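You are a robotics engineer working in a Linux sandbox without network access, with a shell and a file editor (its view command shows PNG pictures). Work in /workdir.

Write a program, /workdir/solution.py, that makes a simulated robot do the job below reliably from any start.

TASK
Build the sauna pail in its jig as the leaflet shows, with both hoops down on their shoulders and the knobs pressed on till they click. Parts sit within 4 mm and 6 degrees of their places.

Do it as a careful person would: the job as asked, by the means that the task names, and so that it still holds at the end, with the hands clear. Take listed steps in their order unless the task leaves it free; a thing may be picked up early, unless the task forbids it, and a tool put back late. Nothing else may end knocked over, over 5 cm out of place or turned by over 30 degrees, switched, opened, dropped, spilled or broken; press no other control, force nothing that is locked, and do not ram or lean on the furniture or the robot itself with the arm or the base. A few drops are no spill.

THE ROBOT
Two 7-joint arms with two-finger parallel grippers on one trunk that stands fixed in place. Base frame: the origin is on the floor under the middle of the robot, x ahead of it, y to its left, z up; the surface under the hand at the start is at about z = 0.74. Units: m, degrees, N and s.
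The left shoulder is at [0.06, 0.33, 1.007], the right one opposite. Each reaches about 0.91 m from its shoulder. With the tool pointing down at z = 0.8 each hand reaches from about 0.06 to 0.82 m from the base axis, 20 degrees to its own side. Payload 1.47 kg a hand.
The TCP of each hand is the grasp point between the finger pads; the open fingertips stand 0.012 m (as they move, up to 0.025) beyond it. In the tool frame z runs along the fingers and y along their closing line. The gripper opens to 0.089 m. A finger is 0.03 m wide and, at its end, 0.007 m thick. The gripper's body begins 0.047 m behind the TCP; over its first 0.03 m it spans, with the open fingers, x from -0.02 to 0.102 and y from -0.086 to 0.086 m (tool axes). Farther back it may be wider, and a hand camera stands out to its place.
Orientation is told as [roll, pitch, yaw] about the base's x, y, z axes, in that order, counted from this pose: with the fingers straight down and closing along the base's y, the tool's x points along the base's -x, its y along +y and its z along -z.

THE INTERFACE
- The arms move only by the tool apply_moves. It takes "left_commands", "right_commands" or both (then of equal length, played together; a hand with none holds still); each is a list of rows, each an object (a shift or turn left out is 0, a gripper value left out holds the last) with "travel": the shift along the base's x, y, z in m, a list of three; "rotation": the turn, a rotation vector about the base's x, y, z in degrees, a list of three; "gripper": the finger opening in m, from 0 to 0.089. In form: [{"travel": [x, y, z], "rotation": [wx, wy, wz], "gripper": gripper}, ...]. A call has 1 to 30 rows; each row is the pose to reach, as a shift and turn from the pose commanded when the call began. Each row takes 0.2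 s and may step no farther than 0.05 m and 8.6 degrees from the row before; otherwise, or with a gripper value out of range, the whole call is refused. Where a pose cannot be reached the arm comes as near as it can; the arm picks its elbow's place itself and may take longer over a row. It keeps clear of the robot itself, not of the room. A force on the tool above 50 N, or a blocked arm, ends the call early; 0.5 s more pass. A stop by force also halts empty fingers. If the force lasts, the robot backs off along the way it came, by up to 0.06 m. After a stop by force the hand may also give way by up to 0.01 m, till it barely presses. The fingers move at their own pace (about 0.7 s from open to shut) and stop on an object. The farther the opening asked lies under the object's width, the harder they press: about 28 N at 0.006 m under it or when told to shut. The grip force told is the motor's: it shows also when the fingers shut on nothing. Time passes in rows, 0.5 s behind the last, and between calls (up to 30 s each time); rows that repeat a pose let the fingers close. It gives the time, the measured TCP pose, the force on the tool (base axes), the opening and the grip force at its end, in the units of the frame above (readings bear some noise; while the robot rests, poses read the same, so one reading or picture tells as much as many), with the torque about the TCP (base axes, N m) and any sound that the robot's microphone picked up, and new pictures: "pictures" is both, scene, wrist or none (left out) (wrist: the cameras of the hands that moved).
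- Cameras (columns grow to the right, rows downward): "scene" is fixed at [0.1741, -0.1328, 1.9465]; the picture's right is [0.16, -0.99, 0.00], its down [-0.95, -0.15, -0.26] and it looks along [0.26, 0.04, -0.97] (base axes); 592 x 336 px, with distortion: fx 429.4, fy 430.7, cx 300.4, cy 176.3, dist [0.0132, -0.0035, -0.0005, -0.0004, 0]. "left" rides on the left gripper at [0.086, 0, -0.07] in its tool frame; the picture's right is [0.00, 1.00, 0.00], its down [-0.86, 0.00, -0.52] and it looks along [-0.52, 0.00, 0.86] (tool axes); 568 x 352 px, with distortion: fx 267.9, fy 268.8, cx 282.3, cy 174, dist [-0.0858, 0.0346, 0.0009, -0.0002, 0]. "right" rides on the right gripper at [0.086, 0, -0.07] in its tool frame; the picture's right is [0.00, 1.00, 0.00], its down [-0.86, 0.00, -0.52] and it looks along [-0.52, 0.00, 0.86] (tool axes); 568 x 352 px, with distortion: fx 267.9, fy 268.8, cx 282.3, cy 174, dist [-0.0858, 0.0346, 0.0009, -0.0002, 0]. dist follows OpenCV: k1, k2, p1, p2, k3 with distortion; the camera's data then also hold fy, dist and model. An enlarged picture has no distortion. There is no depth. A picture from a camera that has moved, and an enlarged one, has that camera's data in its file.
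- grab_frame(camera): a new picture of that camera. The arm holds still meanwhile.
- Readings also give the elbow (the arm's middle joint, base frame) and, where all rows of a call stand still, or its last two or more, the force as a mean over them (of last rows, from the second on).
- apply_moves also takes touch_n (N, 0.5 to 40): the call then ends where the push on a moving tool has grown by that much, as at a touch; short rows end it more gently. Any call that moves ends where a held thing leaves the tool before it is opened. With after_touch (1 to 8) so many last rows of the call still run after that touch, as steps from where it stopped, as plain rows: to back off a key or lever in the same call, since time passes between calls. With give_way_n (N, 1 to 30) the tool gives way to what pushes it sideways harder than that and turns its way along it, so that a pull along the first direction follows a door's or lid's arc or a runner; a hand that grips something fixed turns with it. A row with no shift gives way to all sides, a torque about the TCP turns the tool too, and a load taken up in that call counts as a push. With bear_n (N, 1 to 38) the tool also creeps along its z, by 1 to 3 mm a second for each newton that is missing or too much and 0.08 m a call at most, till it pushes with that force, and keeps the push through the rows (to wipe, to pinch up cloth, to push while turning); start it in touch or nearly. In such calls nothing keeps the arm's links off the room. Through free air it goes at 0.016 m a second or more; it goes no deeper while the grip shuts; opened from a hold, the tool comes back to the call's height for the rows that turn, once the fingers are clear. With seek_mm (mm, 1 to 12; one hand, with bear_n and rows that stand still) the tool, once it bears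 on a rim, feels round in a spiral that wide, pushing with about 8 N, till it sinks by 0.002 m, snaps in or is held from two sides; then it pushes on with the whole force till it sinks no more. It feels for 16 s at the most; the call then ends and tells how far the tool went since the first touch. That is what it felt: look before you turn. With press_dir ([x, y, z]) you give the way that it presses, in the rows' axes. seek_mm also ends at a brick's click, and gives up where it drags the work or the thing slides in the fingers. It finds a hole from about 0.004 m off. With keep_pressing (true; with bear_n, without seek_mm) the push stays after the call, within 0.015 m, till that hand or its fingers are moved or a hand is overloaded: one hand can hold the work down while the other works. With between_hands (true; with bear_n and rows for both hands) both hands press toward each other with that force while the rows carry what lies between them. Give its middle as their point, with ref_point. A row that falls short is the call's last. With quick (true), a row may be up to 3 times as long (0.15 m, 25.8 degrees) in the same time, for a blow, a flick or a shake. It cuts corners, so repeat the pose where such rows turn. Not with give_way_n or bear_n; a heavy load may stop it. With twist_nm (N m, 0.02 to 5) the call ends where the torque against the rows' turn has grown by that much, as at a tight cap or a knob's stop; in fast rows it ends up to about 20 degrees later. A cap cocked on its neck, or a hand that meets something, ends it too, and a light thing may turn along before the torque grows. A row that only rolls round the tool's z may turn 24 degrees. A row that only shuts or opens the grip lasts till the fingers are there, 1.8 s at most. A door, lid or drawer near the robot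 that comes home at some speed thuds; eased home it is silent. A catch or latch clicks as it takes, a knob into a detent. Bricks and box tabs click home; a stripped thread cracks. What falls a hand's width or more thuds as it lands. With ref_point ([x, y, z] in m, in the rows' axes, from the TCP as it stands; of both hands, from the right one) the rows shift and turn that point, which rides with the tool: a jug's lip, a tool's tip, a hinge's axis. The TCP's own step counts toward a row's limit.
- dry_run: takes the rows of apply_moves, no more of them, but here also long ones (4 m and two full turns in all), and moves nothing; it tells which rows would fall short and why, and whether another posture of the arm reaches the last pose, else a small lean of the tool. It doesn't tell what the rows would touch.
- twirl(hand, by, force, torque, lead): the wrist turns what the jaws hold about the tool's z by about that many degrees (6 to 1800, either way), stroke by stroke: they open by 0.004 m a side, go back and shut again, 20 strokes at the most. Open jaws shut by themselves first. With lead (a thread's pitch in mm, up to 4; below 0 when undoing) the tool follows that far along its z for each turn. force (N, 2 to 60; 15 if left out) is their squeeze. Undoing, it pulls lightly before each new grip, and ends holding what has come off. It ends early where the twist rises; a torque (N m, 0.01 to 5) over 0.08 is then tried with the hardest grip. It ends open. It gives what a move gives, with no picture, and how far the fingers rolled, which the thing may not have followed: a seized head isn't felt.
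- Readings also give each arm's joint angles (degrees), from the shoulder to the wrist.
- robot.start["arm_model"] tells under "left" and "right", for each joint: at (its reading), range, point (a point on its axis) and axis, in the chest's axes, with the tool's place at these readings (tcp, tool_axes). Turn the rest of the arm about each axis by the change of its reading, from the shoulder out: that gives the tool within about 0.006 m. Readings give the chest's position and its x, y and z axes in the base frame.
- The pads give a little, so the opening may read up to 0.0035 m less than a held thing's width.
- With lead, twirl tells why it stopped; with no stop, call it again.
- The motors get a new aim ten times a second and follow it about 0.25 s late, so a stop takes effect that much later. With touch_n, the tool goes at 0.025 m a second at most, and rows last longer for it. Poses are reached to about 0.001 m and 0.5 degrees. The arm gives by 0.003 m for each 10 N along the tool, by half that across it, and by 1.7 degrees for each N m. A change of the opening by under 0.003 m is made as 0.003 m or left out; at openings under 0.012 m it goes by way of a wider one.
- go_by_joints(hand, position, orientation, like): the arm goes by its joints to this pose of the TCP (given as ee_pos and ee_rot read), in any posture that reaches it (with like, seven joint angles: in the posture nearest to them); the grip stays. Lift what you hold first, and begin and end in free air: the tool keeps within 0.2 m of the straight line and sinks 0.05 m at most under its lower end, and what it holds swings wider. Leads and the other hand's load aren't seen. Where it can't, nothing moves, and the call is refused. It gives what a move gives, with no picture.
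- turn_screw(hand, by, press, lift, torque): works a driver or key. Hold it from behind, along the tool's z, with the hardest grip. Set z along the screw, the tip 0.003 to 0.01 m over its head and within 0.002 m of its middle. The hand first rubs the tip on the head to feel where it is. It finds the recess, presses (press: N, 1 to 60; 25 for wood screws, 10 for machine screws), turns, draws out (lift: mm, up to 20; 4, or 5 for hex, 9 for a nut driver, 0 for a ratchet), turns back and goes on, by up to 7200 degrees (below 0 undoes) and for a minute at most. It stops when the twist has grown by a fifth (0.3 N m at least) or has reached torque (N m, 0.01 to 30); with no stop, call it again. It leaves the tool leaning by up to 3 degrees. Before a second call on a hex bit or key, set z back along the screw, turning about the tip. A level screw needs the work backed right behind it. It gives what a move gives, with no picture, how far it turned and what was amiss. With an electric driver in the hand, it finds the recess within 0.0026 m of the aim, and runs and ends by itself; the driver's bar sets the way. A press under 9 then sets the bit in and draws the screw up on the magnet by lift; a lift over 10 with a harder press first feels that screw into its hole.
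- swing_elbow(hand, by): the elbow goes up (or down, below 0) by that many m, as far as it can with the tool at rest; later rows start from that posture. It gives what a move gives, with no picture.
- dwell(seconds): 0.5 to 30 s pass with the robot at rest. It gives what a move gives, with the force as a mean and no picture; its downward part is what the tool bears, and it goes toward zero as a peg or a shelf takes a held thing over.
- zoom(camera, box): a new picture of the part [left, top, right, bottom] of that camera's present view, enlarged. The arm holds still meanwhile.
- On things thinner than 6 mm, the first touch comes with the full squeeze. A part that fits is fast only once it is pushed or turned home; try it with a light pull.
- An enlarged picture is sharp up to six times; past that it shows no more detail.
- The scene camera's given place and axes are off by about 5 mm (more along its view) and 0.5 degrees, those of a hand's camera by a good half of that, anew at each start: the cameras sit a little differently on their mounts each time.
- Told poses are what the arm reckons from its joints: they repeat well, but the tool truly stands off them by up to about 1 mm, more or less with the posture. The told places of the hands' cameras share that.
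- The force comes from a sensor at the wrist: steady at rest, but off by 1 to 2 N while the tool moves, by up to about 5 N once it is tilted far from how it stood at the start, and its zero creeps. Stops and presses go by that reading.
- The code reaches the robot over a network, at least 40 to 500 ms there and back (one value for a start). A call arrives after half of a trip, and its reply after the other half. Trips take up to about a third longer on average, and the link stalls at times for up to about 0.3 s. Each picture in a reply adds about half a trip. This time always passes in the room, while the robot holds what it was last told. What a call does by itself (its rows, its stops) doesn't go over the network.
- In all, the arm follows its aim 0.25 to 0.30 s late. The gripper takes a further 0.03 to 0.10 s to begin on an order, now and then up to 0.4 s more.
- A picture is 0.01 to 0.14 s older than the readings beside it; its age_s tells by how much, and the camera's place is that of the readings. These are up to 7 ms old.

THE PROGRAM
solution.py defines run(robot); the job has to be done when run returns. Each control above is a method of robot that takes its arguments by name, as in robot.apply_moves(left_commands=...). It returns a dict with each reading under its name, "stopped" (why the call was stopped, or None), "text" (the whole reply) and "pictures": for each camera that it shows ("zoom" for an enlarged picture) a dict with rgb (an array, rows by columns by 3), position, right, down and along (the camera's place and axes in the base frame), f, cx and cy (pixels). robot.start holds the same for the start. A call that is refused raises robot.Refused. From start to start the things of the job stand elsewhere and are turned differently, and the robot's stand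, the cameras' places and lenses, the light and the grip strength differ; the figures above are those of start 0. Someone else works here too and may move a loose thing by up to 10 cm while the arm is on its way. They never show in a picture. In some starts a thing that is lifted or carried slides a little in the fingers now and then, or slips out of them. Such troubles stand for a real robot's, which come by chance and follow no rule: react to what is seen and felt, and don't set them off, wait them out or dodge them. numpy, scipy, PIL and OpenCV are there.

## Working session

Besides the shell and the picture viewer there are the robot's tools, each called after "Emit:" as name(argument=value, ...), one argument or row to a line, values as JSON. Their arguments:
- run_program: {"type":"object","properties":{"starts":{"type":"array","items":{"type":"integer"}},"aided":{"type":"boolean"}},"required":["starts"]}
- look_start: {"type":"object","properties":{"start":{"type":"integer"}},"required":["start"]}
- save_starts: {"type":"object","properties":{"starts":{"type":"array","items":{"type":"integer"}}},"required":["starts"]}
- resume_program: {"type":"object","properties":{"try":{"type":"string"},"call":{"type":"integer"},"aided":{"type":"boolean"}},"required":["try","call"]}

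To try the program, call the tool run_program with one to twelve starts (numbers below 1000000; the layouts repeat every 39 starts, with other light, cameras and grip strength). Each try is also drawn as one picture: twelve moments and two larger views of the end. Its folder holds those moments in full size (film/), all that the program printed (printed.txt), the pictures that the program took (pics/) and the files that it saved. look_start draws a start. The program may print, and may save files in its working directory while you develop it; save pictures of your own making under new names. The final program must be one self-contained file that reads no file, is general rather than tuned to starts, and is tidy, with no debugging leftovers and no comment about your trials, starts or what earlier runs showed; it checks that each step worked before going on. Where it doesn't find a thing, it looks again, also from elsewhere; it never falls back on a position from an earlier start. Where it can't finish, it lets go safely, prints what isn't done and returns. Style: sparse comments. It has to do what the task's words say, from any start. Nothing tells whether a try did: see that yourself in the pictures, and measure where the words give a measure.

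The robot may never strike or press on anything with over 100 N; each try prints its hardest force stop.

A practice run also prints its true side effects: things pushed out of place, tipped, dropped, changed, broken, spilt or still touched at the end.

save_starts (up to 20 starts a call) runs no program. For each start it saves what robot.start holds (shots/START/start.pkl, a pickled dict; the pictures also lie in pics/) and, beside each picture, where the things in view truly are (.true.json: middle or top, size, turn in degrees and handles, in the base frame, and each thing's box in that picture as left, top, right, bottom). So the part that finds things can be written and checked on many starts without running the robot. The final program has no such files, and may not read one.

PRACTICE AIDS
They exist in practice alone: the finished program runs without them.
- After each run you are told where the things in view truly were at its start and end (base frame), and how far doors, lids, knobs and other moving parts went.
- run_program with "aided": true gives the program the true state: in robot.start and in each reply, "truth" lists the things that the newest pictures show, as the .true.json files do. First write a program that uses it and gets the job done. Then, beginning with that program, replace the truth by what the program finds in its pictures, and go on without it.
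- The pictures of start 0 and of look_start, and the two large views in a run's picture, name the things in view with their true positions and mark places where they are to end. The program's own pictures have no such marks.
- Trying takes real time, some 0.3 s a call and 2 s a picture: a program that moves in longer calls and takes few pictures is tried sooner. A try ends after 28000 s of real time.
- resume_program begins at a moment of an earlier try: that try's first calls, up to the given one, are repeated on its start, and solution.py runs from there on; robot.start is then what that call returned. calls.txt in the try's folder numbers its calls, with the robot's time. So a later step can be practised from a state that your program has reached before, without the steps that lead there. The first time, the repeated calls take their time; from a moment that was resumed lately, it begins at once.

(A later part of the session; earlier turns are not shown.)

View /tmp/s.png

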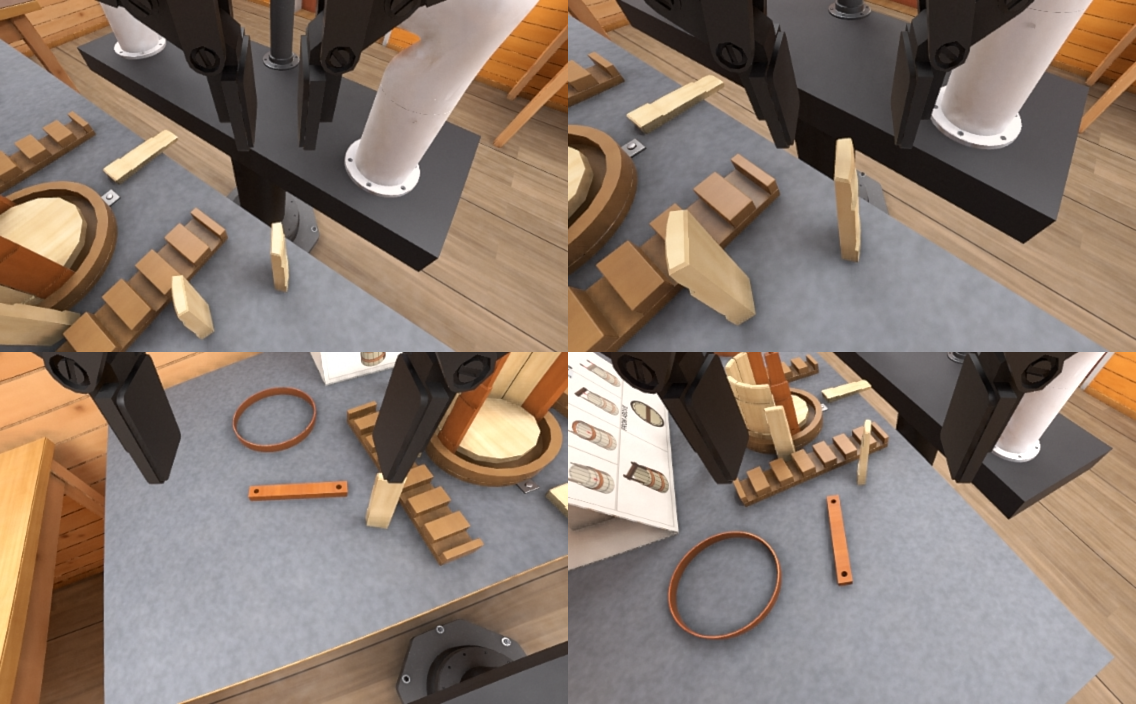

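```bash
cd /workdir && cat src/g_plan.py; grep -n "outline\|def margin\|def on_table\|def inside" src/e_scene.py
```

```text
# ---------------------------------------------------------------- planning

CEILING = TABLE + 0.26      # above this, nothing on the table is in the way
STAND_OFF = pose(-0.05 * UP)
ELBOW_ROOM = 0.13
TOPPLING = [pose(R=ry(-lean)) for lean in (20, 40, 60, 75)]       # a stave falls inward if it falls


class Grasp:
    """A tool pose in a part's frame. Only a final grasp will do for fitting the part."""

    def __init__(self, tip, direction, closing, width, cost=0.0, final=False):
        self.width, self.cost, self.final, self.by_edges = width * MM, cost, final, abs(closing[1]) > 0.5
        self.opening = self.width + 0.014 * bool(width)
        R = np.array([np.cross(closing, direction), closing, direction]).T
        self.T = pose(np.array(tip) * MM - fingertip(self.width) * R[:, 2], R)

    def clears(self, solid):
        return gripper(self.opening).distance(put(inv(self.T), solid.skin)).min() > 0.003

    def holds(self, opening):
        return max(self.width - 0.004, 0.001) < opening < self.width + 0.004


def stave_grasps(kind):
    lean, centre, width = ry(-LEAN), (2.6, 0, 113.5), 11.6
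    sections = [(72, -2.0, 12.3, 35.6), (106, -3.0, 8.5, 33.9), (48, -1.3, 13.7, 36.2), (16, -0.4, 16.6, 37.6)]
    if kind == 'tall':
        lean, centre, width = np.eye(3), (PEG_X, 0, 162), 9.0
        sections.append((150, -3.3, 5.2, 24.6))
    for side, angle in itertools.product((1, -1), (0, 5, -5, 10, -10, 20, -20, 32, -32, 45, -45, 60, -60, 80, -80)):
        direction = lean @ rx(angle) @ -UP
        tip = centre + 11.5 * direction - [0, 9 * np.sin(np.radians(angle)), 0]
        yield Grasp(tip, direction, side * lean[:, 0], width, abs(angle) / 25, abs(angle) < 40)
    for z, inner, outer, width in sections:
        cost = 2 + abs(z - 72) / 30
        for side, way, angle in itertools.product((1, -1), (1, -1), (42, 54, 70, 90, 115)):
            direction = ry(-LEAN) @ rx(way * angle) @ -UP
            tip = [(inner + outer) / 2, 0, z] + 3 * direction
            yield Grasp(tip, direction, side * ry(-LEAN)[:, 0], outer - inner, cost + 0.5)
        for side, way, angle in itertools.product((1, -1), (1, -1), (15, 30, 42, 54, 70, 90, 110, 130)):
            direction = ry(way * angle) @ -UP
            corner = 15.5 * abs(direction[2])
            x = inner + 1.6 + corner if way > 0 else outer + 0.7 - corner
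            x = x if angle > 20 else outer - 2
            slide = (outer - 2 - x) / np.tan(np.radians(way * angle)) if 20 < angle else 0
            if angle > 20 or z > 100:
                yield Grasp((x, 0, z - slide), direction, (0, side, 0), width, cost)


def part_grasps(kind):
    if kind in STAVES:
        yield from stave_grasps(kind)
    elif kind in HOOPS:
        for side in (1, -1):
            yield Grasp((HOOP_RADIUS[kind] - 0.7, 0, 7), -UP, (side, 0, 0), 3.6, 0, True)
    else:
        slides = {0: 0, 20: 0.7, -20: 0.7, 55: 2, -55: 2} if kind == 'bar' else {0: 0, 8: 1.5, -8: 1.5}
        for (x, cost), angle in itertools.product(slides.items(), (0, 12, -12, 25, -25)):
            tip = x, 0, 2.5 + 14 * abs(np.sin(np.radians(angle)))
            yield Grasp(tip, ry(angle) @ -UP, (0, 1, 0), 22, cost + abs(angle) / 10, cost < 2)
    if kind == 'bar':
        for x, side in itertools.product((0, 40, -40), (1, -1)):
            yield Grasp((x, 2, BAR_HEIGHT / 2), (0, -1, 0), side * UP, BAR_HEIGHT, 3 + abs(x) / 40)
    if kind == 'knob':
        for way, angle in itertools.product((1, -1), (45, 57, 123, 135)):
            yield Grasp((0, 0, 7.5), ry(way * angle) @ -UP, (0, 1, 0), 22, 4)


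def hoop_presses(kind):
    """The shut fingers on a hoop's edge, leaning away from the staves."""
    for side, lean in itertools.product((1, -1), (15, 25)):
        edge = [HOOP_RADIUS[kind] - 2.3, 0, HOOP_HEIGHT + 1]
        yield Grasp(edge + ry(lean) @ [15.5, 0, 0], ry(lean) @ -UP, (0, side, 0), 0)


def touches(thing, along):
    """The shut fingers on the middle of a lying part's top."""
    skin, middle = thing.skin(), thing.middle[:2]
    top = [*middle, skin[np.linalg.norm(skin[:, :2] - middle, axis=1) < 0.008, 2].max()]
    corners = np.array(oblong(-15.5, 15.5, -7, 7, 0)) * MM
    for yaw, roll, pitch in itertools.product((0, 90, 180, 270), (0, 15, -15, 28, -28), (0, 25, -25)):
        R = rz(heading(along)) @ turn([roll, pitch, 0]) @ rz(yaw) @ DOWN
        tips = corners @ R.T
        tip = top - tips[tips[:, 2] < tips[:, 2].min() + MM].mean(0)
        R = thing.T[:3, :3].T @ R
        yield Grasp(put(inv(thing.T), tip) / MM, R[:, 2], R[:, 1], 0, (abs(roll) + abs(pitch)) / 20)


GRASPS = {kind: [grasp for grasp in part_grasps(kind) if grasp.clears(SOLIDS[kind])] for kind in KIT}
PRESSES = {kind: list(hoop_presses(kind)) for kind in HOOPS}
PRESSES['knob'] = [Grasp((0, 0, KNOB_HEIGHT + 8), ry(lean) @ -UP, (0, 1, 0), 0, abs(lean) / 3) for lean in (0, 10, -10)]


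def stances(kind, upright):
    """Ways to leave a part on the table: its turn and height when it is let go, and its turn at rest."""
    if kind in STAVES:
        return [(ry(-1.3), 0, np.eye(3))] if upright else [(R, 0, R) for R in LYING]
    if kind == 'knob':
        return [(R, height, R) for R in [np.eye(3) if upright else ry(-90)] for height in (0, 0.006)]
    return [(np.eye(3), 0, np.eye(3))] + [(rx(47), 0, np.eye(3))] * (kind == 'bar')


def alike(kind, T):
    """The poses in which a part looks the same, or into which the shutting fingers roll a stave that lies on edge."""
    if kind in STAVES and abs(T[2, 1]) > 0.9:
        return [T, flipped(Thing(kind, T), rz(-np.degrees(np.arctan(T[2, 0] / T[2, 1])))).T]
    if kind == 'knob' and 45 < tilt(T) < 135:
        T = pose(T[:3, 3], frame_about(T[:3, 2]))
    return [T @ pose(R=rz(yaw)) for yaw in range(0, 360, {'short': 360, 'tall': 360, 'bar': 180}.get(kind, 20))]


class Obstacles:
    """Points on the things around, each with the gap that should be kept from it and the overlap that it bears."""

    def __init__(self, scene, things):
        self.table, rows = scene.table, [np.zeros((0, 5))]
        for thing in things:
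            if thing in scene.built:
                want, give = (0.002, 0.002) if thing.kind == 'short' else (0.004, 0.0012)
            elif thing.kind == 'leaflet':
                want, give = 0.02, -0.002
            elif thing.kind in STAVES and tilt(thing.T) < 60:
                want, give = 0.009, -0.001
            else:
                want, give = 0.003, 0.0
            points = thing.skin()
            rows.append(np.c_[points, np.tile([want, give], (len(points), 1))])
        rows = np.concatenate(rows)
        self.rows = rows[np.argsort(rows[:, 2])]

    def room(self, solid, poses):
        """One where the solid is well clear in all these poses, zero or less where it touches."""
        room = 1.0
        for T in poses:
            corners = put(T, solid.corners)
            low, high = corners.min(0) - 0.015, corners.max(0) + 0.015
            rows = self.rows[np.searchsorted(self.rows[:, 2], low[2]):]
            rows = rows[(rows[:, 0] > low[0]) & (rows[:, 0] < high[0]) & (rows[:, 1] > low[1]) & (rows[:, 1] < high[1])]
            if len(rows):
                room = min(room, ((solid.distance(put(inv(T), rows[:, :3])) + rows[:, 4]) / rows[:, 3]).min())
        return room

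    def clear_of_arm(self, arm, q):
        _, joints, _ = arm.forward(q)
        points = np.r_[spread(joints[0, 3], joints[0, 4], 0.03), spread(joints[0, 4], joints[0, 6], 0.03)]
        rows = self.rows[np.searchsorted(self.rows[:, 2], points[:, 2].min() - 0.075):, :3]
        return points[:, 2].min() > self.table + 0.09 and (cKDTree(points).query(rows)[0] >= 0.075).all()


class Visit:
    """A hand at a part: the ways from there to free air, with and without the part, and the postures at their ends."""

    def __init__(self, hand, grasp, spot, q, cost):
        self.hand, self.grasp, self.spot, self.q, self.cost = hand, grasp, spot, q, cost
        self.tool, self.opening, self.rest = spot @ grasp.T, grasp.opening, spot
        self.empty = self.loaded = None
        self.checked = False


class Planner:
    """Finds grasps and stops on the way for the scene as it is now."""

    def __init__(self, arms, scene, shun=None):
        self.arms, self.scene, self.shun = arms, scene, shun
        self.visited, self.obstacles, self.cleared = {}, {}, {}

    def around(self, thing, loose_only=False):
        if (thing, loose_only) not in self.obstacles:
            others = [t for t in self.scene.things if t is not thing and not (loose_only and t not in self.scene.loose)]
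            self.obstacles[thing, loose_only] = Obstacles(self.scene, others)
        return self.obstacles[thing, loose_only]

    def apart(self, hand, T):
        """By how much the gripper keeps clear of the trunk and both arms' columns."""
        corners = put(T, gripper(0.05).corners)
        trunk = np.maximum(corners[:, 0] - 0.1, np.abs(corners[:, 1]) - 0.33).min()
        return min(trunk, *(flat_distance(corners, arm.point[0]).min() - (0.125 if name == hand else 0.19)
                            for name, arm in self.arms.items()))

    def lane(self, hand, corners, q, outline):
        """The way on from these tool poses, straight up until the outline clears the ceiling; and the posture there."""
        arm, T = self.arms[hand], corners[-1]
        points = put(T, outline)
        pivot, gate, rise = points[points[:, 2] < points[:, 2].min() + 0.005].mean(0), T, 0.0
        for _ in range(2):
            rise += max(CEILING - put(gate, outline)[:, 2].min(), 0)
            gate = arm.eased(shifted(T, rise * UP), pivot + rise * UP)
        tops = (shifted(T, height * UP) for height in np.linspace(rise, 0, 27))
        way = corners + [next((top for top in tops if arm.stretch(top) < REACH), T), gate]
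        postures, ok = arm.inverse(np.array(way), q)
        smooth = np.abs(postures - q)[:, 4].max() < 60 and (postures[:, 5] * np.sign(q[5])).min() > 8
        if ok.all() and smooth and arm.slack(postures).min() > 7 and min(self.apart(hand, T) for T in way) > -0.005:
            return way, postures[-1]

    def visits(self, hand, thing, spot, grasps):
        """For each grasp that the hand can take on the part at this spot, its visits."""
        known = self.visited.setdefault((hand, thing, spot.tobytes()), {})
        new = [grasp for grasp in grasps if grasp not in known]
        known.update({grasp: [] for grasp in new})
        floor = self.scene.table - (0.003 if spot is thing.T else 0.001)
        options = [(grasp, T) for T in alike(thing.kind, spot) for grasp in new
                   if (T @ grasp.T)[2, 2] < -0.42 and lowest(T @ grasp.T, gripper(grasp.width)) > floor]
        if options:
            arm, obstacles = self.arms[hand], self.around(thing)
            tools = np.array([T @ grasp.T for grasp, T in options])
            for (grasp, T), tool, q, ok in zip(options, tools, *arm.postures(tools)):
                if ok and arm.slack(q) > 9 and abs(q[5]) > 12 and q[3] > 35 and self.apart(hand, tool) > 0:
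                    room = min(obstacles.room(gripper(opening), [tool]) for opening in (grasp.opening, grasp.width))
                    if room > 0:
                        strain = max(0, 55 - q[3]) / 15 + max(0, 20 - arm.slack(q)) / 10 + 2 * (1 + tool[2, 2])
                        strain += max(0, 1 - self.apart(hand, tool) / 0.05)
                        misses = (gap(tool, blocked) for blocked in self.scene.blocked)
                        strain += sum(6 * np.exp(-angle / 12) for distance, angle in misses if distance < 0.03)
                        known[grasp].append(Visit(hand, grasp, T, q, 6 * (1 - room) ** 2 + strain))
        return {grasp: known[grasp] for grasp in grasps if known[grasp]}

    def passable(self, visit, thing):
        """Works out a visit's lanes, and what their narrowness adds to its cost."""
        if not visit.checked:
            visit.checked = True
            room = self.empty_room(visit, thing)
            if room > 0 and visit.grasp.width:
                room = min(room, self.loaded_room(visit, thing))
            visit.cost += 3 * (1 - room) ** 2 if room > 0 else np.inf
        return visit.cost < np.inf

    def empty_room(self, visit, thing):
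        arm, obstacles, tool = self.arms[visit.hand], self.around(thing), visit.tool
        hand = gripper(visit.grasp.opening)
        lane = self.lane(visit.hand, [tool, arm.eased(tool @ STAND_OFF)], visit.q, hand.corners)
        room = obstacles.room(hand, polyline(lane[0], 0.012, 9)) if lane and obstacles.clear_of_arm(arm, visit.q) else 0
        if room > 0:
            visit.empty, way = lane, polyline(lane[0][:2], 0.012, 9)
            for opening in visit.grasp.opening + np.array([0.008, 0.016]):
                if obstacles.room(gripper(opening), way) >= 1 and lowest(tool, gripper(opening)) > self.scene.table:
                    visit.opening = opening
        return room

    def loaded_room(self, visit, thing):
        obstacles, loose = self.around(thing), self.around(thing, loose_only=True)
        tool, hand, held = visit.tool, gripper(visit.grasp.width), inv(visit.grasp.T)
        corners = [tool, self.arms[visit.hand].eased(shifted(tool, 0.03 * UP))]
        visit.loaded = self.lane(visit.hand, corners, visit.q, np.r_[hand.corners, put(held, thing.solid.corners)])
        if not visit.loaded:
            return 0
        way, lifted = polyline(visit.loaded[0], 0.012, 9)[1:], polyline(visit.loaded[0][1:], 0.025, 9)
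        touching = max(0, 0.4 - loose.room(thing.solid, [visit.spot]))
        return min(obstacles.room(hand, way), obstacles.room(thing.solid, [T @ held for T in lifted]) + 1,
                   loose.room(thing.solid, [T @ held for T in way]) + touching)

    def reachable(self, thing, spot, grasps):
        return any(self.passable(visit, thing) for hand in HANDS
                   for visits in self.visits(hand, thing, spot, grasps).values() for visit in visits)

    def transfer(self, thing, start, spot, grasps):
        """The best way to take a part from one pose to another in one of these grasps: cost, pick and place."""
        options = []
        for hand in HANDS:
            picks = self.visits(hand, thing, start, grasps)
            hopeful = [grasp for grasp in picks if min(visit.cost for visit in picks[grasp]) < np.inf]
            for grasp, places in self.visits(hand, thing, spot, hopeful).items():
                options += [(grasp.cost + a.cost + b.cost, a, b) for a in picks[grasp] for b in places]
        best = None
        for cost, a, b in sorted(options, key=lambda option: option[0]):
            if cost == np.inf or best and cost > best[0] - 0.3:
                break
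            if self.passable(b, thing) and self.passable(a, thing):
                cost = a.grasp.cost + a.cost + b.cost
                best = (cost, a, b) if not best or cost < best[0] else best
        return best

    def clearings(self, thing, upright):
        """Free places on the table, first those that both hands reach well: poses to let go in, and poses at rest."""
        if (thing, upright) in self.cleared:
            return self.cleared[thing, upright]
        scene, solid, spots = self.scene, thing.solid, self.cleared.setdefault((thing, upright), [])
        points = put(scene.jig, grid((-0.2, 0.25), (-0.62, 0.63), 0.0, 0.02).reshape(-1, 3))
        free = cKDTree(self.around(thing).rows[:, :2]).query(points[:, :2], distance_upper_bound=0.2)[0]
        free = np.minimum(free, scene.inset(points) - 0.05) * (flat_distance(points, scene.jig[:3, 3]) > 0.12)
        reach = np.array([flat_distance(points, arm.point[0]) for arm in self.arms.values()])
        worth = np.minimum(free, solid.radius + 0.04) - 0.2 * np.maximum(reach.max(0) - 0.58, 0)
        worth[(free < 0.035) | (reach.min(0) < 0.27) | self.shunned(thing, points)] = -1

        def on_table(point, R):
            T = pose(point - R @ solid.middle, R)
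            return shifted(T, (scene.table - lowest(T, solid)) * UP)

        while worth.max() > -1 and len(spots) < 100 * len(stances(thing.kind, upright)):
            point = points[worth.argmax()]
            worth[np.linalg.norm(points - point, axis=1) < 0.07] = -1
            for (R, height, resting), yaw in itertools.product(stances(thing.kind, upright), range(0, 360, 45)):
                T, rest = shifted(on_table(point, rz(yaw) @ R), height * UP), on_table(point, rz(yaw) @ resting)
                poses = [T, rest] + [rest @ fall for fall in TOPPLING if upright and thing.kind in STAVES]
                if not (yaw and upright and thing.kind in (*HOOPS, 'knob')) \
                        and scene.inset(put(poses[-1], solid.corners)).min() > 0.01 \
                        and self.around(thing).room(solid, poses) >= 1:
                    spots.append((T, rest))
        return spots

    def props(self, thing):
        """Places to stand a stave where the jig's rim or a rack keeps it from tipping over."""
        walls = [(self.scene.jig, k * PITCH, RIM_RADIUS, 0) for k in range(14) if thing.kind == 'tall']
        walls += [(rack.T, yaw, RACK_SIDE, y) for rack in self.scene.fixtures if rack.kind == 'rack'
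                  for yaw in (90, -90) for y in (-116, 23, 116)]
        spots = [T @ pose(R=rz(yaw)) @ pose(np.array([x + 2.3, y, 0]) * MM) for T, yaw, x, y in walls]
        return [(T, T) for T in spots if not self.shunned(thing, T[:3, 3])
                and self.around(thing).room(thing.solid, [T]) > 0.3
                and self.around(thing, loose_only=True).room(thing.solid, [T]) >= 1]

    def shunned(self, thing, points):
        return bool(self.shun) and cKDTree(self.shun.skin()).query(points)[0] < ELBOW_ROOM + thing.solid.radius

    def route(self, thing, start, goals, stops):
        """The first transfer of a way to one of the goals with this many stops.

        The last stop is upright. A stave that is let go by its edges may tip over there, so it is better off at a prop.
        """
        grasps = GRASPS[thing.kind]
        if stops == 0:
            ways = [self.transfer(thing, start, goal, [grasp for grasp in grasps if grasp.final]) for goal in goals]
            return min(filter(None, ways), key=lambda way: way[0], default=None) if goals else (0,)
        if not self.reachable(thing, start, grasps):
            return None
        tippy = thing.kind in STAVES and stops == 1
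        props = self.props(thing) if tippy else []
        best, tried = None, 0
        for k, (spot, rest) in enumerate(props + self.clearings(thing, stops == 1)):
            way = self.transfer(thing, start, spot, grasps)
            cost = way and way[0] + (0.5 if k < len(props) else 4 * (tippy and way[1].grasp.by_edges))
            if way and (not best or cost < best[0]):
                onward = self.route(thing, rest, goals, stops - 1)
                if onward and (not best or cost + onward[0] < best[0]):
                    best, way[2].rest = (cost + onward[0], *way[1:]), rest
            tried += bool(best) and k >= len(props)
            if tried > 24 / stops:
                break
        return best

    def choose(self, things, goals):
        """Of these parts the one that is easiest to bring nearer to a goal: cost, stops, part, pick and place.

        Those that could be knocked off the table go early.
        """
        finals = [grasp for thing in things[:1] for grasp in GRASPS[thing.kind] if grasp.final]
        if goals and not any(self.reachable(thing, goal, finals) for goal in goals for thing in things[:2]):
            return None
        options = []
        for stops in range(0 if goals else 1, 3):
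            for thing in things:
                way = self.route(thing, thing.T, goals, stops)
                if way:
                    doubt, brink = max(0, 0.3 - thing.quality), max(0, 0.12 - self.scene.inset(thing.middle))
                    options.append((way[0] + 5 * stops + 10 * doubt - 15 * brink, stops, thing, *way[1:]))
                if stops and options and min(option[0] for option in options) < 5 * stops + 5:
                    break
            if options and min(option[0] for option in options) < 5 * stops + 9:
                break
        return min(options, key=lambda option: option[0], default=None)

    def movable(self, thing, start):
        return any(self.route(thing, start, [], stops) for stops in (1, 2))

    def in_the_way(self, thing, goals):
        """The loose parts without which this one could be taken, or at least slid."""
        def among(things):
            return Planner(self.arms, self.scene.variant(things))

        others = [other for other in self.scene.loose if other is not thing]
        others.sort(key=lambda other: -np.linalg.norm(other.middle - thing.middle))
        for free in (lambda kept: among(kept).choose([thing], goals), lambda kept: among(kept).drag(thing)):
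            kept = [thing]
            if free(kept):
                for other in others:
                    kept += [other] if free(kept + [other]) else []
                return [other for other in others if other not in kept]
        return []

    def drag(self, thing):
        """How to slide a lying part to where it can be picked up: the visit, and the tool's way along the table."""
        along = thing.T[:3, 0 if thing.kind == 'bar' else 2]
        obstacles, loose = self.around(thing), self.around(thing, loose_only=True)
        buried = loose.room(thing.solid, [shifted(thing.T, 0.01 * UP)]) < -1
        if thing.kind not in (*STAVES, 'bar') or abs(along[2]) > 0.5 or buried or self.movable(thing, thing.T):
            return None
        grasps, along, options = list(touches(thing, along)), unit(along * [1, 1, 0]), []
        shifts = itertools.product(np.arange(-4, 5) * 0.035, (0, 0.016, -0.016, 0.035, -0.035, 0.06, -0.06))
        for a, b in sorted(shifts, key=lambda shift: np.hypot(*shift))[1:]:
            steps = [0, a * along, a * along + b * np.cross(UP, along)]
            way = polyline([shifted(thing.T, step) for step in steps], 0.01, 9)
            if self.scene.inset(put(way[-1], thing.solid.middle)) < 0.035 \
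                    or obstacles.room(thing.solid, way) < min(obstacles.room(thing.solid, way[:1]), 0) - 1 \
                    or loose.room(thing.solid, way) < min(loose.room(thing.solid, way[:1]), 0.5) - 0.1:
                continue
            slide = self.transfer(thing, thing.T, way[-1], grasps)
            if slide and gap(slide[1].tool, slide[2].tool)[1] < 1:
                tools = [shifted(slide[1].tool, step) for step in steps]
                lift = self.transfer(thing, way[-1], way[-1], GRASPS[thing.kind])
                if lift and obstacles.room(gripper(0), polyline(tools, 0.01, 9)) > 0.3:
                    options.append((slide[0] + lift[0] + 20 * np.hypot(a, b), way[-1], slide[1], tools))
        for _, end, visit, tools in sorted(options, key=lambda option: option[0])[:6]:
            if self.movable(thing, end):
                return visit, tools
73:        self.outline = None
163:        self.outline = low, high
168:        return np.minimum(spots - self.outline[0], self.outline[1] - spots).min(-1)
322:        """A knob's outline tells whether it lies on its side, and its dark bore whether it stands on its head."""
```

```bash
cd /workdir && sed -n 312,340p runs/057_start389/calls.txt | tr '\n' ';'; echo; sed -n 95,175p src/a_base.py; grep -n "def \|^class " src/b_solid.py src/e_scene.py
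```

```text
312 569.5 s grab_frame;313 571.6 s apply_moves;314 574.7 s go_by_joints;315 575.9 s dwell;316 576.0 s grab_frame;317 577.7 s apply_moves;318 578.9 s dwell;319 579.1 s grab_frame;320 580.7 s apply_moves;321 581.7 s apply_moves;322 584.4 s apply_moves;323 585.3 s apply_moves;324 586.3 s apply_moves;325 587.6 s apply_moves;326 589.3 s apply_moves;327 591.2 s apply_moves;328 592.8 s apply_moves;329 596.5 s go_by_joints;330 597.7 s dwell;331 597.9 s grab_frame;332 604.1 s go_by_joints;333 605.3 s dwell;334 605.4 s grab_frame;335 608.0 s go_by_joints;336 609.2 s dwell;337 609.4 s grab_frame;338 611.1 s go_by_joints;339 612.3 s dwell;340 612.5 s grab_frame;
REACH = 0.638       # shoulder to wrist


# ---------------------------------------------------------------- arm model

class Arm:
    """Forward and inverse kinematics, for many postures at once."""

    def __init__(self, start, hand):
        m = start['arm_model'][hand]
        chest = pose(start['chest position'], np.array(start['chest axes']).T)
        self.at = np.array(m['at'])
        self.range = np.array(m['range'])
        self.point = put(chest, m['point'])
        self.axis = unit(np.array(m['axis']) @ chest[:3, :3].T)
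        self.tool = chest @ pose(m['tcp'], Rotation.from_matrix(np.array(m['tool_axes']).T).as_matrix())
        self.cross = np.array([np.cross(np.eye(3), a) for a in self.axis])
        self.sign = np.sign(self.axis[0, 2])

    def forward(self, q):
        q = np.radians(np.atleast_2d(q) - self.at)
        n = len(q)
        R, t = np.tile(np.eye(3), (n, 1, 1)), np.zeros((n, 3))
        points, axes = np.empty((n, 7, 3)), np.empty((n, 7, 3))
        for j, K in enumerate(self.cross):
            points[:, j], axes[:, j] = R @ self.point[j] + t, R @ self.axis[j]
            R = R @ (np.eye(3) + np.sin(q[:, j, None, None]) * K + (1 - np.cos(q[:, j, None, None])) * (K @ K))
            t = points[:, j] - R @ self.point[j]
        T = np.tile(np.eye(4), (n, 1, 1))
        T[:, :3, :3], T[:, :3, 3] = R @ self.tool[:3, :3], R @ self.tool[:3, 3] + t
        return T, points, axes

    def inverse(self, goals, q):
        """Postures near q for these tool poses, and which were reached. The third joint stays."""
        goals = np.reshape(goals, (-1, 4, 4))
        q = np.array(np.broadcast_to(q, (len(goals), 7)), float)
        weight = np.array([1, 1, 0, 1, 1, 1, 1.0])
        for _ in range(25):
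            T, points, axes = self.forward(q)
            w = Rotation.from_matrix(goals[:, :3, :3] @ T[:, :3, :3].transpose(0, 2, 1)).as_rotvec()
            error = np.c_[goals[:, :3, 3] - T[:, :3, 3], 0.3 * w]
            miss = np.linalg.norm(error, axis=1)
            if miss.max() < 1e-4:
                break
            J = np.concatenate([np.cross(axes, T[:, None, :3, 3] - points), 0.3 * axes], 2) * weight[:, None]
            dq = (J @ np.linalg.solve(J.transpose(0, 2, 1) @ J + 1e-4 * np.eye(6), error[..., None]))[..., 0] * weight
            q += np.degrees(dq * np.minimum(1, 0.5 / (np.abs(dq).max(1, keepdims=True) + 1e-9)))
            q[:, [1, 3]] = np.clip(q[:, [1, 3]], self.range[[1, 3], 0], self.range[[1, 3], 1])
        return q, miss < 1e-3

    def slack(self, q):
        return np.minimum(q - self.range[:, 0], self.range[:, 1] - q).min(-1)

    def stretch(self, T):
        """How far the wrist is from the shoulder in this tool pose."""
        x, y, z = (T[:3, 3] - self.point[0]) @ T[:3, :3]
        return np.hypot(z - 0.247, np.hypot(x, y) - 0.076)

    def eased(self, T, pivot=None):
        """The tool pose, leaning toward the shoulder about a pivot as far as the reach demands."""
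        pivot = T[:3, 3] if pivot is None else pivot
        axis = unit(np.cross(UP, self.point[0] - pivot))
        leans = (pose(pivot, turn(lean * axis)) @ shifted(T, -pivot) for lean in np.arange(0, 45, 0.5))
        return next((lean for lean in leans if self.stretch(lean) < REACH), T)

    def postures(self, goals):
        """Elbow-up postures for these tool poses, and which of them are possible."""
        goals = np.reshape(goals, (-1, 4, 4))
        wrist = goals[:, :3, 3] - 0.25 * goals[:, :3, 2] - self.point[0]
        q = np.tile([0, 0, 0, 100, 0, 80, 0.0], (len(goals), 1))
        q[:, 0] = self.sign * np.degrees(np.arctan2(wrist[:, 1], wrist[:, 0]))
        T, _, axes = self.forward(q)
        w = Rotation.from_matrix(goals[:, :3, :3] @ T[:, :3, :3].transpose(0, 2, 1)).as_rotvec(degrees=True)
        q[:, 6] = (w * axes[:, 6]).sum(1)
        q, ok = self.inverse(goals, q)
        q[:, [0, 4, 6]] = wrap(q[:, [0, 4, 6]])
        return q, ok & (self.slack(q) > 4)
src/b_solid.py:8:class Solid:
src/b_solid.py:11:    def __init__(self, pieces, colour, spacing=4.0, sheen=None):
src/b_solid.py:46:    def core(self):
src/b_solid.py:51:    def distance(self, points):
src/b_solid.py:55:    def hides(self, eye, points):
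src/b_solid.py:64:def spread(a, b, step):
src/b_solid.py:69:def oblong(x0, x1, y0, y1, z):
src/b_solid.py:73:def box(x0, x1, y0, y1, z0, z1):
src/b_solid.py:77:def circle(r, z, n=20, x=0.0):
src/b_solid.py:82:def tube(inner, outer, z0, z1, n):
src/b_solid.py:87:class Thing:
src/b_solid.py:88:    def __init__(self, kind, T, solid=None):
src/b_solid.py:95:    def middle(self):
src/b_solid.py:98:    def skin(self):
src/e_scene.py:12:def top_view(views, points, colour):
src/e_scene.py:21:def nearest_views(thing, views, count):
src/e_scene.py:28:def flipped(thing, R):
src/e_scene.py:33:def frame_about(axis):
src/e_scene.py:39:def tilt(T):
src/e_scene.py:43:def lowest(T, solid):
src/e_scene.py:47:def levelled(T):
src/e_scene.py:51:def fits(thing, place, within=3.0):
src/e_scene.py:61:def best_fit(kind, starts, views, leeway, favour=0.02):
src/e_scene.py:69:class Scene:
src/e_scene.py:72:    def __init__(self):
src/e_scene.py:79:    def things(self):
src/e_scene.py:83:    def jig(self):
src/e_scene.py:87:    def table(self):
src/e_scene.py:90:    def slot(self, k):
src/e_scene.py:93:    def slot_of(self, stave):
src/e_scene.py:96:    def variant(self, loose, built=None):
src/e_scene.py:102:    def stage(self, views):
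src/e_scene.py:105:    def find_jig(self, views):
src/e_scene.py:118:    def fit_jig(self, views, reaches, cameras, yaw=3):
src/e_scene.py:123:    def find_racks(self, views):
src/e_scene.py:146:    def find_heading(self, views):
src/e_scene.py:155:    def find_table(self, views):
src/e_scene.py:165:    def inset(self, points):
src/e_scene.py:170:    def find_leaflet(self, views):
src/e_scene.py:184:    def evidence(self, view):
src/e_scene.py:197:    def changed(self, view):
src/e_scene.py:199:        def news(spots, least):
src/e_scene.py:218:    def ground(self, view):
src/e_scene.py:224:    def volumes(self, views):
src/e_scene.py:245:    def missing(self):
src/e_scene.py:249:    def find_parts(self, views):
src/e_scene.py:282:    def across_jig(self):
src/e_scene.py:285:    def encircles(self, hoop):
src/e_scene.py:288:    def cover(self, thing, views):
src/e_scene.py:296:    def see_through(self, thing, views):
src/e_scene.py:301:    def recheck(self, thing, views):
src/e_scene.py:312:    def unsink(self, stave, views):
src/e_scene.py:321:    def settle_knob(self, knob, views):
src/e_scene.py:323:        def fitted(R):
src/e_scene.py:340:    def follow(self, thing, views):
src/e_scene.py:348:    def measure_built(self, views, close=True):
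src/e_scene.py:379:    def part_at(self, seed, kinds, volume, views):
src/e_scene.py:396:    def printed(self, thing):
src/e_scene.py:401:    def rest_poses(self, thing):
src/e_scene.py:414:    def reconsider(self, thing, views):
src/e_scene.py:431:    def best_of(self, guesses, views, reaches=(6, 4, 2.5, 1.5)):
src/e_scene.py:443:    def settle(self, thing, views, reaches):
src/e_scene.py:456:class Volume:
src/e_scene.py:459:    def __init__(self, origin, values):
src/e_scene.py:464:    def seed(self):
src/e_scene.py:471:    def clear(self, thing):
src/e_scene.py:478:    def score(self, points, poses):
src/e_scene.py:484:    def guesses(self, kind, seed, table, random, n=3000):
src/e_scene.py:496:    def search(self, kind, poses, random, boldness=1.0):
```

```bash
cd /workdir && cp -r src v/src_057 && cp solution.py v/final_057.py && ls *.py | tr '\n' ' '; echo; cat ed.py st.py geo.py | head -60; grep -n "def grid" -A6 src/*.py; sed -n 155,169p src/e_scene.py; sed -n 44,54p src/b_solid.py; ls runs/053_start351; sed -n 1,90p src/j_job.py
```

```text
c1.py c10.py c11.py c2.py c3.py c4.py c5.py c6.py c7.py c8.py c9.py dev.py devlib.py e1.py e2.py ed.py ends.py ends1.py exp.py geo.py mont.py ov.py pl.py rect.py sh.py solution.py st.py t1.py t10.py t11.py t12.py t13.py t14.py t15.py t16.py t17.py t18.py t19.py t2.py t20.py t21.py t3.py t4.py t5.py t6.py t7.py t8.py t9.py train.py tx.py x1.py x10.py x11.py x12.py x2.py x3.py x4.py x5.py x6.py x7.py x8.py x9.py 
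def sub(f,a,b,n=1):
    f='/workdir/src/'+f if not f.startswith('/') else f
    s=open(f).read();assert s.count(a)>=1,(f,a);open(f,'w').write(s.replace(a,b) if n==0 else s.replace(a,b,n))

def between(f,a,b,new):
    p='/workdir/src/'+f if not f.startswith('/') else f
    s=open(p).read();i=s.index(a);j=s.index(b,i) if b else len(s);open(p,'w').write(s[:i]+new+s[j:])
import re,glob,sys,numpy as np
np.set_printoptions(suppress=True,precision=1,linewidth=200)
for f in sorted(glob.glob(f'runs/{sys.argv[1]}*/dev.txt')):
    H=[];miss=[];kind=None;n=0;stops=0;T=[]
    for l in open(f):
        m=re.search(r'(\w+) stops (\d)',l)
        if m: kind=m[1];stops=int(m[2]);n+=1
        v=lambda s:np.array(s.split(),float)
        m=re.match(r'  held (\S+) (\d+) \[(.*?)\] \[(.*?)\]',l)
        if m and kind in('short','tall'): H.append((float(m[1]),*v(m[3]),*v(m[4])))
        m=re.match(r'  target (\S+) \[(.*?)\]',l)
        if m and kind in('short','tall') and not stops: T.append(v(m[2]))
        m=re.match(r'  lower True \[(.*?)\]',l)
        if m and kind in('short','tall') and v(m[1])[2]>9: miss.append(f'{n}{"r" if stops else ""}:{v(m[1])[2]-4:.0f}')
    if not H: continue
    H=np.array(H);big=[f'q{h[0]}/x{h[1]}z{h[3]}s{h[5]}' for h in H if abs(h[5])>1.2 or abs(h[3])>1.8 or abs(h[1])>1.8]
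    print(f[5:-8],'slip' if 'left the tool' in open(f).read() else '','held x',np.median(H[:,1]).round(1),'tgt',np.abs(T).mean(0)[:2] if T else '',' '.join(big),'| miss',' '.join(miss))
import glob,pickle,json,time,sys,os
for f in sorted(glob.glob('/workdir/src/*.py')): exec(compile(open(f).read(),f,'exec'))
from PIL import Image
from mont import mont
def draw(view,things,k=2,box=None):
    im=cv2.resize(view.rgb,None,fx=k,fy=k,interpolation=cv2.INTER_CUBIC)
    if view.label is None: view.stage(things)
    for t in things:
        i,o=visible_edges(t,view,1500)
        if len(i)==0: continue
        uv=(view.project(put(t.T,t.solid.edge[i]))+0.5)*k-0.5
        for p,q in zip(uv,o): cv2.circle(im,(int(p[0]*16),int(p[1]*16)),int(5*k+3),(0,255,0) if q else (0,120,255),-1,cv2.LINE_AA,4)
    return Image.fromarray(im)
def tool(l,h): return pose(l['st'][h+'_ee_pos'],Rotation.from_euler('xyz',l['st'][h+'_ee_rot'],degrees=True).as_matrix()@DOWN)
def load(f,tags=None):
    L=[l for l in pickle.load(open(f,'rb')) if l['cam']!='scene' and (tags is None or l['tag'] in tags)]
    C={h:Camera(h) for h in HANDS}
    V=[]
    for l in L:
        v=View(l['pic'],C[l['cam']],tool(l,l['cam']),l['st'][l['cam']+'_grip_width']);v.tag=l['tag'];V.append(v)
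    return L,V,C
def truth(s):
    T={}
    for c in ('scene','left','right'):
        for t in json.load(open(f'/workdir/shots/{s%39}/pics/000_{c}.true.json'))['things']: T[(t['name'],tuple(t['centre']))]=t
    return list(T.values())
KIND={'short pale stave':'short','tall brown stave':'tall','wide copper hoop':'wide','narrow copper hoop':'narrow','pail handle bar':'bar','handle knob':'knob'}
def tthing(t):
    k=KIND[t['name']];S=SOLIDS[k]
    return Thing(k,pose([*t['centre'][:2],0.74],rz(t['yaw']))@pose([-S.middle[0],0,0]))
def restore(l):
    st=l['state'];S=Scene();C={h:Camera(h) for h in HANDS}
    def f(ts):
        out=[]
        for k,T,q,c in ts: t=Thing(k,T);t.quality,t.cover=q,c;out.append(t)
        return out
src/d_view.py:156:def grid(xs, ys, z, step):
src/d_view.py-157-    x, y = np.meshgrid(np.arange(*xs, step), np.arange(*ys, step), indexing='ij')
src/d_view.py-158-    return np.stack([x, y, np.full_like(x, z)], -1)
src/d_view.py-159-
src/d_view.py-160-
src/d_view.py-161-def window(low, high):
src/d_view.py-162-    return slice(low[1], high[1]), slice(low[0], high[0])
    def find_table(self, views):
        points = grid((0.0, 1.3), (-1.2, 1.2), self.table, 0.008)
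        felt = ndimage.binary_opening(top_view(views, points, FELT) > 0.62, iterations=2)
        labels, _ = ndimage.label(felt)
        abreast = np.abs(put(inv(self.jig), points)[..., 0]) < 0.1
        sizes = np.bincount(labels[abreast & felt])
        spots = put(inv(self.jig), points[np.isin(labels, np.flatnonzero(sizes > 0.1 * sizes.max()))])
        low, high = np.percentile(spots[:, :2], [0.3, 99.7], axis=0)
        self.outline = low, high

    def inset(self, points):
        """How far inside the table's edge these points are."""
        spots = put(inv(self.jig), points)[..., :2]
        return np.minimum(spots - self.outline[0], self.outline[1] - spots).min(-1)


    def core(self):
        """Points spread through the inside."""
        points = np.random.default_rng(0).uniform(self.corners.min(0), self.corners.max(0), (8000, 3))
        return points[self.distance(points) < -0.6 * MM][:180]

    def distance(self, points):
        """Signed distance, somewhat short near corners."""
        return (self.planes[..., :3] @ points.T + self.planes[..., 3:]).max(1).min(0)

calls.txt
dev.txt
film
film.png
log0.pkl
marks.pkl
n001_pick.jpg
n002_held.jpg
n003_target.jpg
n004_placed.jpg
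n005_pick.jpg
n006_held.jpg
n007_target.jpg
n008_placed.jpg
n009_pick.jpg
n010_held.jpg
n011_target.jpg
n012_placed.jpg
n013_pick.jpg
n014_held.jpg
n015_target.jpg
n016_placed.jpg
n017_pick.jpg
n018_held.jpg
n019_target.jpg
n020_placed.jpg
n021_pick.jpg
n022_held.jpg
n023_target.jpg
n024_placed.jpg
n025_pick.jpg
n026_held.jpg
n027_target.jpg
n028_placed.jpg
n029_pick.jpg
n030_held.jpg
n031_target.jpg
n032_placed.jpg
n033_pick.jpg
n034_held.jpg
n035_target.jpg
n036_placed.jpg
n037_pick.jpg
n038_held.jpg
n039_target.jpg
n040_placed.jpg
n041_pick.jpg
n042_held.jpg
n043_target.jpg
n044_placed.jpg
n045_pick.jpg
n046_held.jpg
n047_target.jpg
n048_placed.jpg
n049_pick.jpg
n050_held.jpg
n051_target.jpg
n052_placed.jpg
n053_pick.jpg
n054_held.jpg
n055_pick.jpg
n056_held.jpg
n057_target.jpg
n058_placed.jpg
n059_examine.jpg
n060_examine.jpg
n061_examine.jpg
n062_pick.jpg
n063_held.jpg
n064_target.jpg
n065_held.jpg
n066_examine.jpg
n067_examine.jpg
n068_examine.jpg
n069_examine.jpg
n070_examine.jpg
n071_examine.jpg
n072_pick.jpg
n073_held.jpg
n074_target.jpg
n075_held.jpg
n076_examine.jpg
n077_examine.jpg
n078_examine.jpg
n079_pick.jpg
n080_held.jpg
n081_held.jpg
n082_held.jpg
n083_placed.jpg
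n084_pick.jpg
n085_held.jpg
n086_target.jpg
n087_placed.jpg
n088_target.jpg
n089_pick.jpg
n090_held.jpg
n091_target.jpg
n092_placed.jpg
n093_target.jpg
n094_examine.jpg
n095_examine.jpg
n096_examine.jpg
pics
printed.txt
solution.py


# ---------------------------------------------------------------- building the pail

SLOTS = (0, 7, 13, 8, 12, 9, 11, 10, 1, 6, 2, 5, 3, 4)
HOLE = (APOTHEM + PEG_X) * MM
HOVER, OVER_BASE = 0.145, 0.025      # heights of a stave's foot above the groove's floor
SEARCH = np.r_[[[0, 0, 0]], circle(1.5, 0, 6), circle(3, 0, 10)] * MM


class Builder(Handler):

    def places(self):
        """Each part's kind and pose in the finished pail, in the leaflet's order."""
        def over(height, x=0.0):
            return self.scene.jig @ pose(R=rz(90)) @ pose([x, 0, (GROOVE_FLOOR + height) * MM])
        return [('short' if k % 7 else 'tall', self.scene.slot(k)) for k in SLOTS] + \
               [(kind, over(SHOULDER[kind])) for kind in HOOPS] + [('bar', over(NECK_TOP))] + \
               [('knob', over(NECK_TOP + BAR_HEIGHT, x)) for x in (HOLE, -HOLE)]

    def built_at(self, kind, T):
        return next((t for t in self.scene.built if t.kind == kind and gap(t.T, T)[0] < 0.015), None)

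    def done(self, kind, T):
        thing = self.built_at(kind, T)
        return bool(thing and thing.seated)

    def staves(self):
        return [thing for thing in self.scene.built if thing.kind in STAVES]

    def confirm(self, thing, visit):
        """Counts a part that was just let go as built, and checks that it stands where it should."""
        scene = self.scene
        scene.built.append(thing)
        self.rig.rest()
        view = self.rig.picture(visit.hand)
        seen = Thing(thing.kind, thing.T)
        view.stage(scene.things[:scene.things.index(thing)] + scene.loose + [seen])
        quality = refine([seen], [view], (1, 1, 1, 1.5, 2, 1), (3, 2, 1), thing.T)
        print('  placed', round(quality, 2), ((inv(thing.T) @ seen.T)[:3, 3] / MM).round(1), rotvec((inv(thing.T) @ seen.T)[:3, :3]).round(1))  # DEV
        self.note('placed', view)  # DEV
        self.leave(visit)
        if quality < 0.12 or not fits(seen, thing.T, 4):
            raise Mishap(f'a {NAMES[thing.kind]} does not seem to be in its place')

    def examine(self):
        """Looks at the pail from three sides and measures each part in it."""
        rig, scene = self.rig, self.scene
        self.mark('examine')  # DEV
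        centre, views = scene.jig[:3, 3], []
        hand = min(HANDS, key=lambda hand: hand in self.parked)
        self.rise(hand)
        rig.grip(hand, 0.089)
        for angle in (180, 60, -60, 120, -120):
            if len(views) < 3 and self.look(hand, centre + rz(angle * SIDE[hand]) @ [0.2, 0, 0.39], centre + 0.11 * UP):
                views.append(rig.picture(hand, centre + np.r_[circle(101, 25), circle(75, 190)] * MM))
        if len(views) < 2:
            raise Mishap('the pail could not be looked at')
        count = len(scene.built)
        scene.measure_built(views)
        for view in views:  # DEV
            self.note('examine', view)  # DEV
        print('examined', [(t.kind[0], round(t.quality, 2), round(t.cover, 2), (put(inv(T) @ t.T, t.solid.middle * [1, 1, 2]) / MM - t.solid.middle * [1, 1, 2] / MM).round(1).tolist()) for k, T in self.places() for t in [self.built_at(k, T)] if t])  # DEV
        if len(scene.built) < count:
            raise Mishap('a part of the pail is not in its place')

    def visit_to(self, thing, spot, grasps, cost=lambda visit: 0):
        """The best visit of an empty hand to a part of the pail."""
        planner = Planner(self.rig.arm, self.scene)
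        visits = [v for hand in HANDS for found in planner.visits(hand, thing, spot, grasps).values() for v in found]
        for visit in sorted(visits, key=lambda v: v.cost + v.grasp.cost + cost(v) + 0.5 * (v.hand in self.parked)):
            planner.passable(visit, thing)
            if visit.empty:
                return visit
        raise Mishap(f'a {NAMES[thing.kind]} in the pail is out of reach')

    def backdrop(self, visit, T):
        """A pose near T in which the camera sees the held stave's foot against bare felt."""
        scene, solid = self.scene, self.held.solid
        obstacles = Obstacles(scene, scene.things)

        def room(poses):
            tools = map(self.tool_for, poses)
            return min(obstacles.room(solid, poses), obstacles.room(gripper(visit.grasp.width), tools))

        def clutter(part):
            eye = put(self.tool_for(part), MOUNT[:3, 3])
            foot = grid((-0.004, 0.022), (0.006, 0.031), 0.0, 0.006).reshape(-1, 3)
            rays = put(part, foot * [1, np.sign(put(inv(part), eye)[1]), 1]) - eye
            ground = eye + rays * (scene.table - eye[2]) / rays[:, 2:]
```

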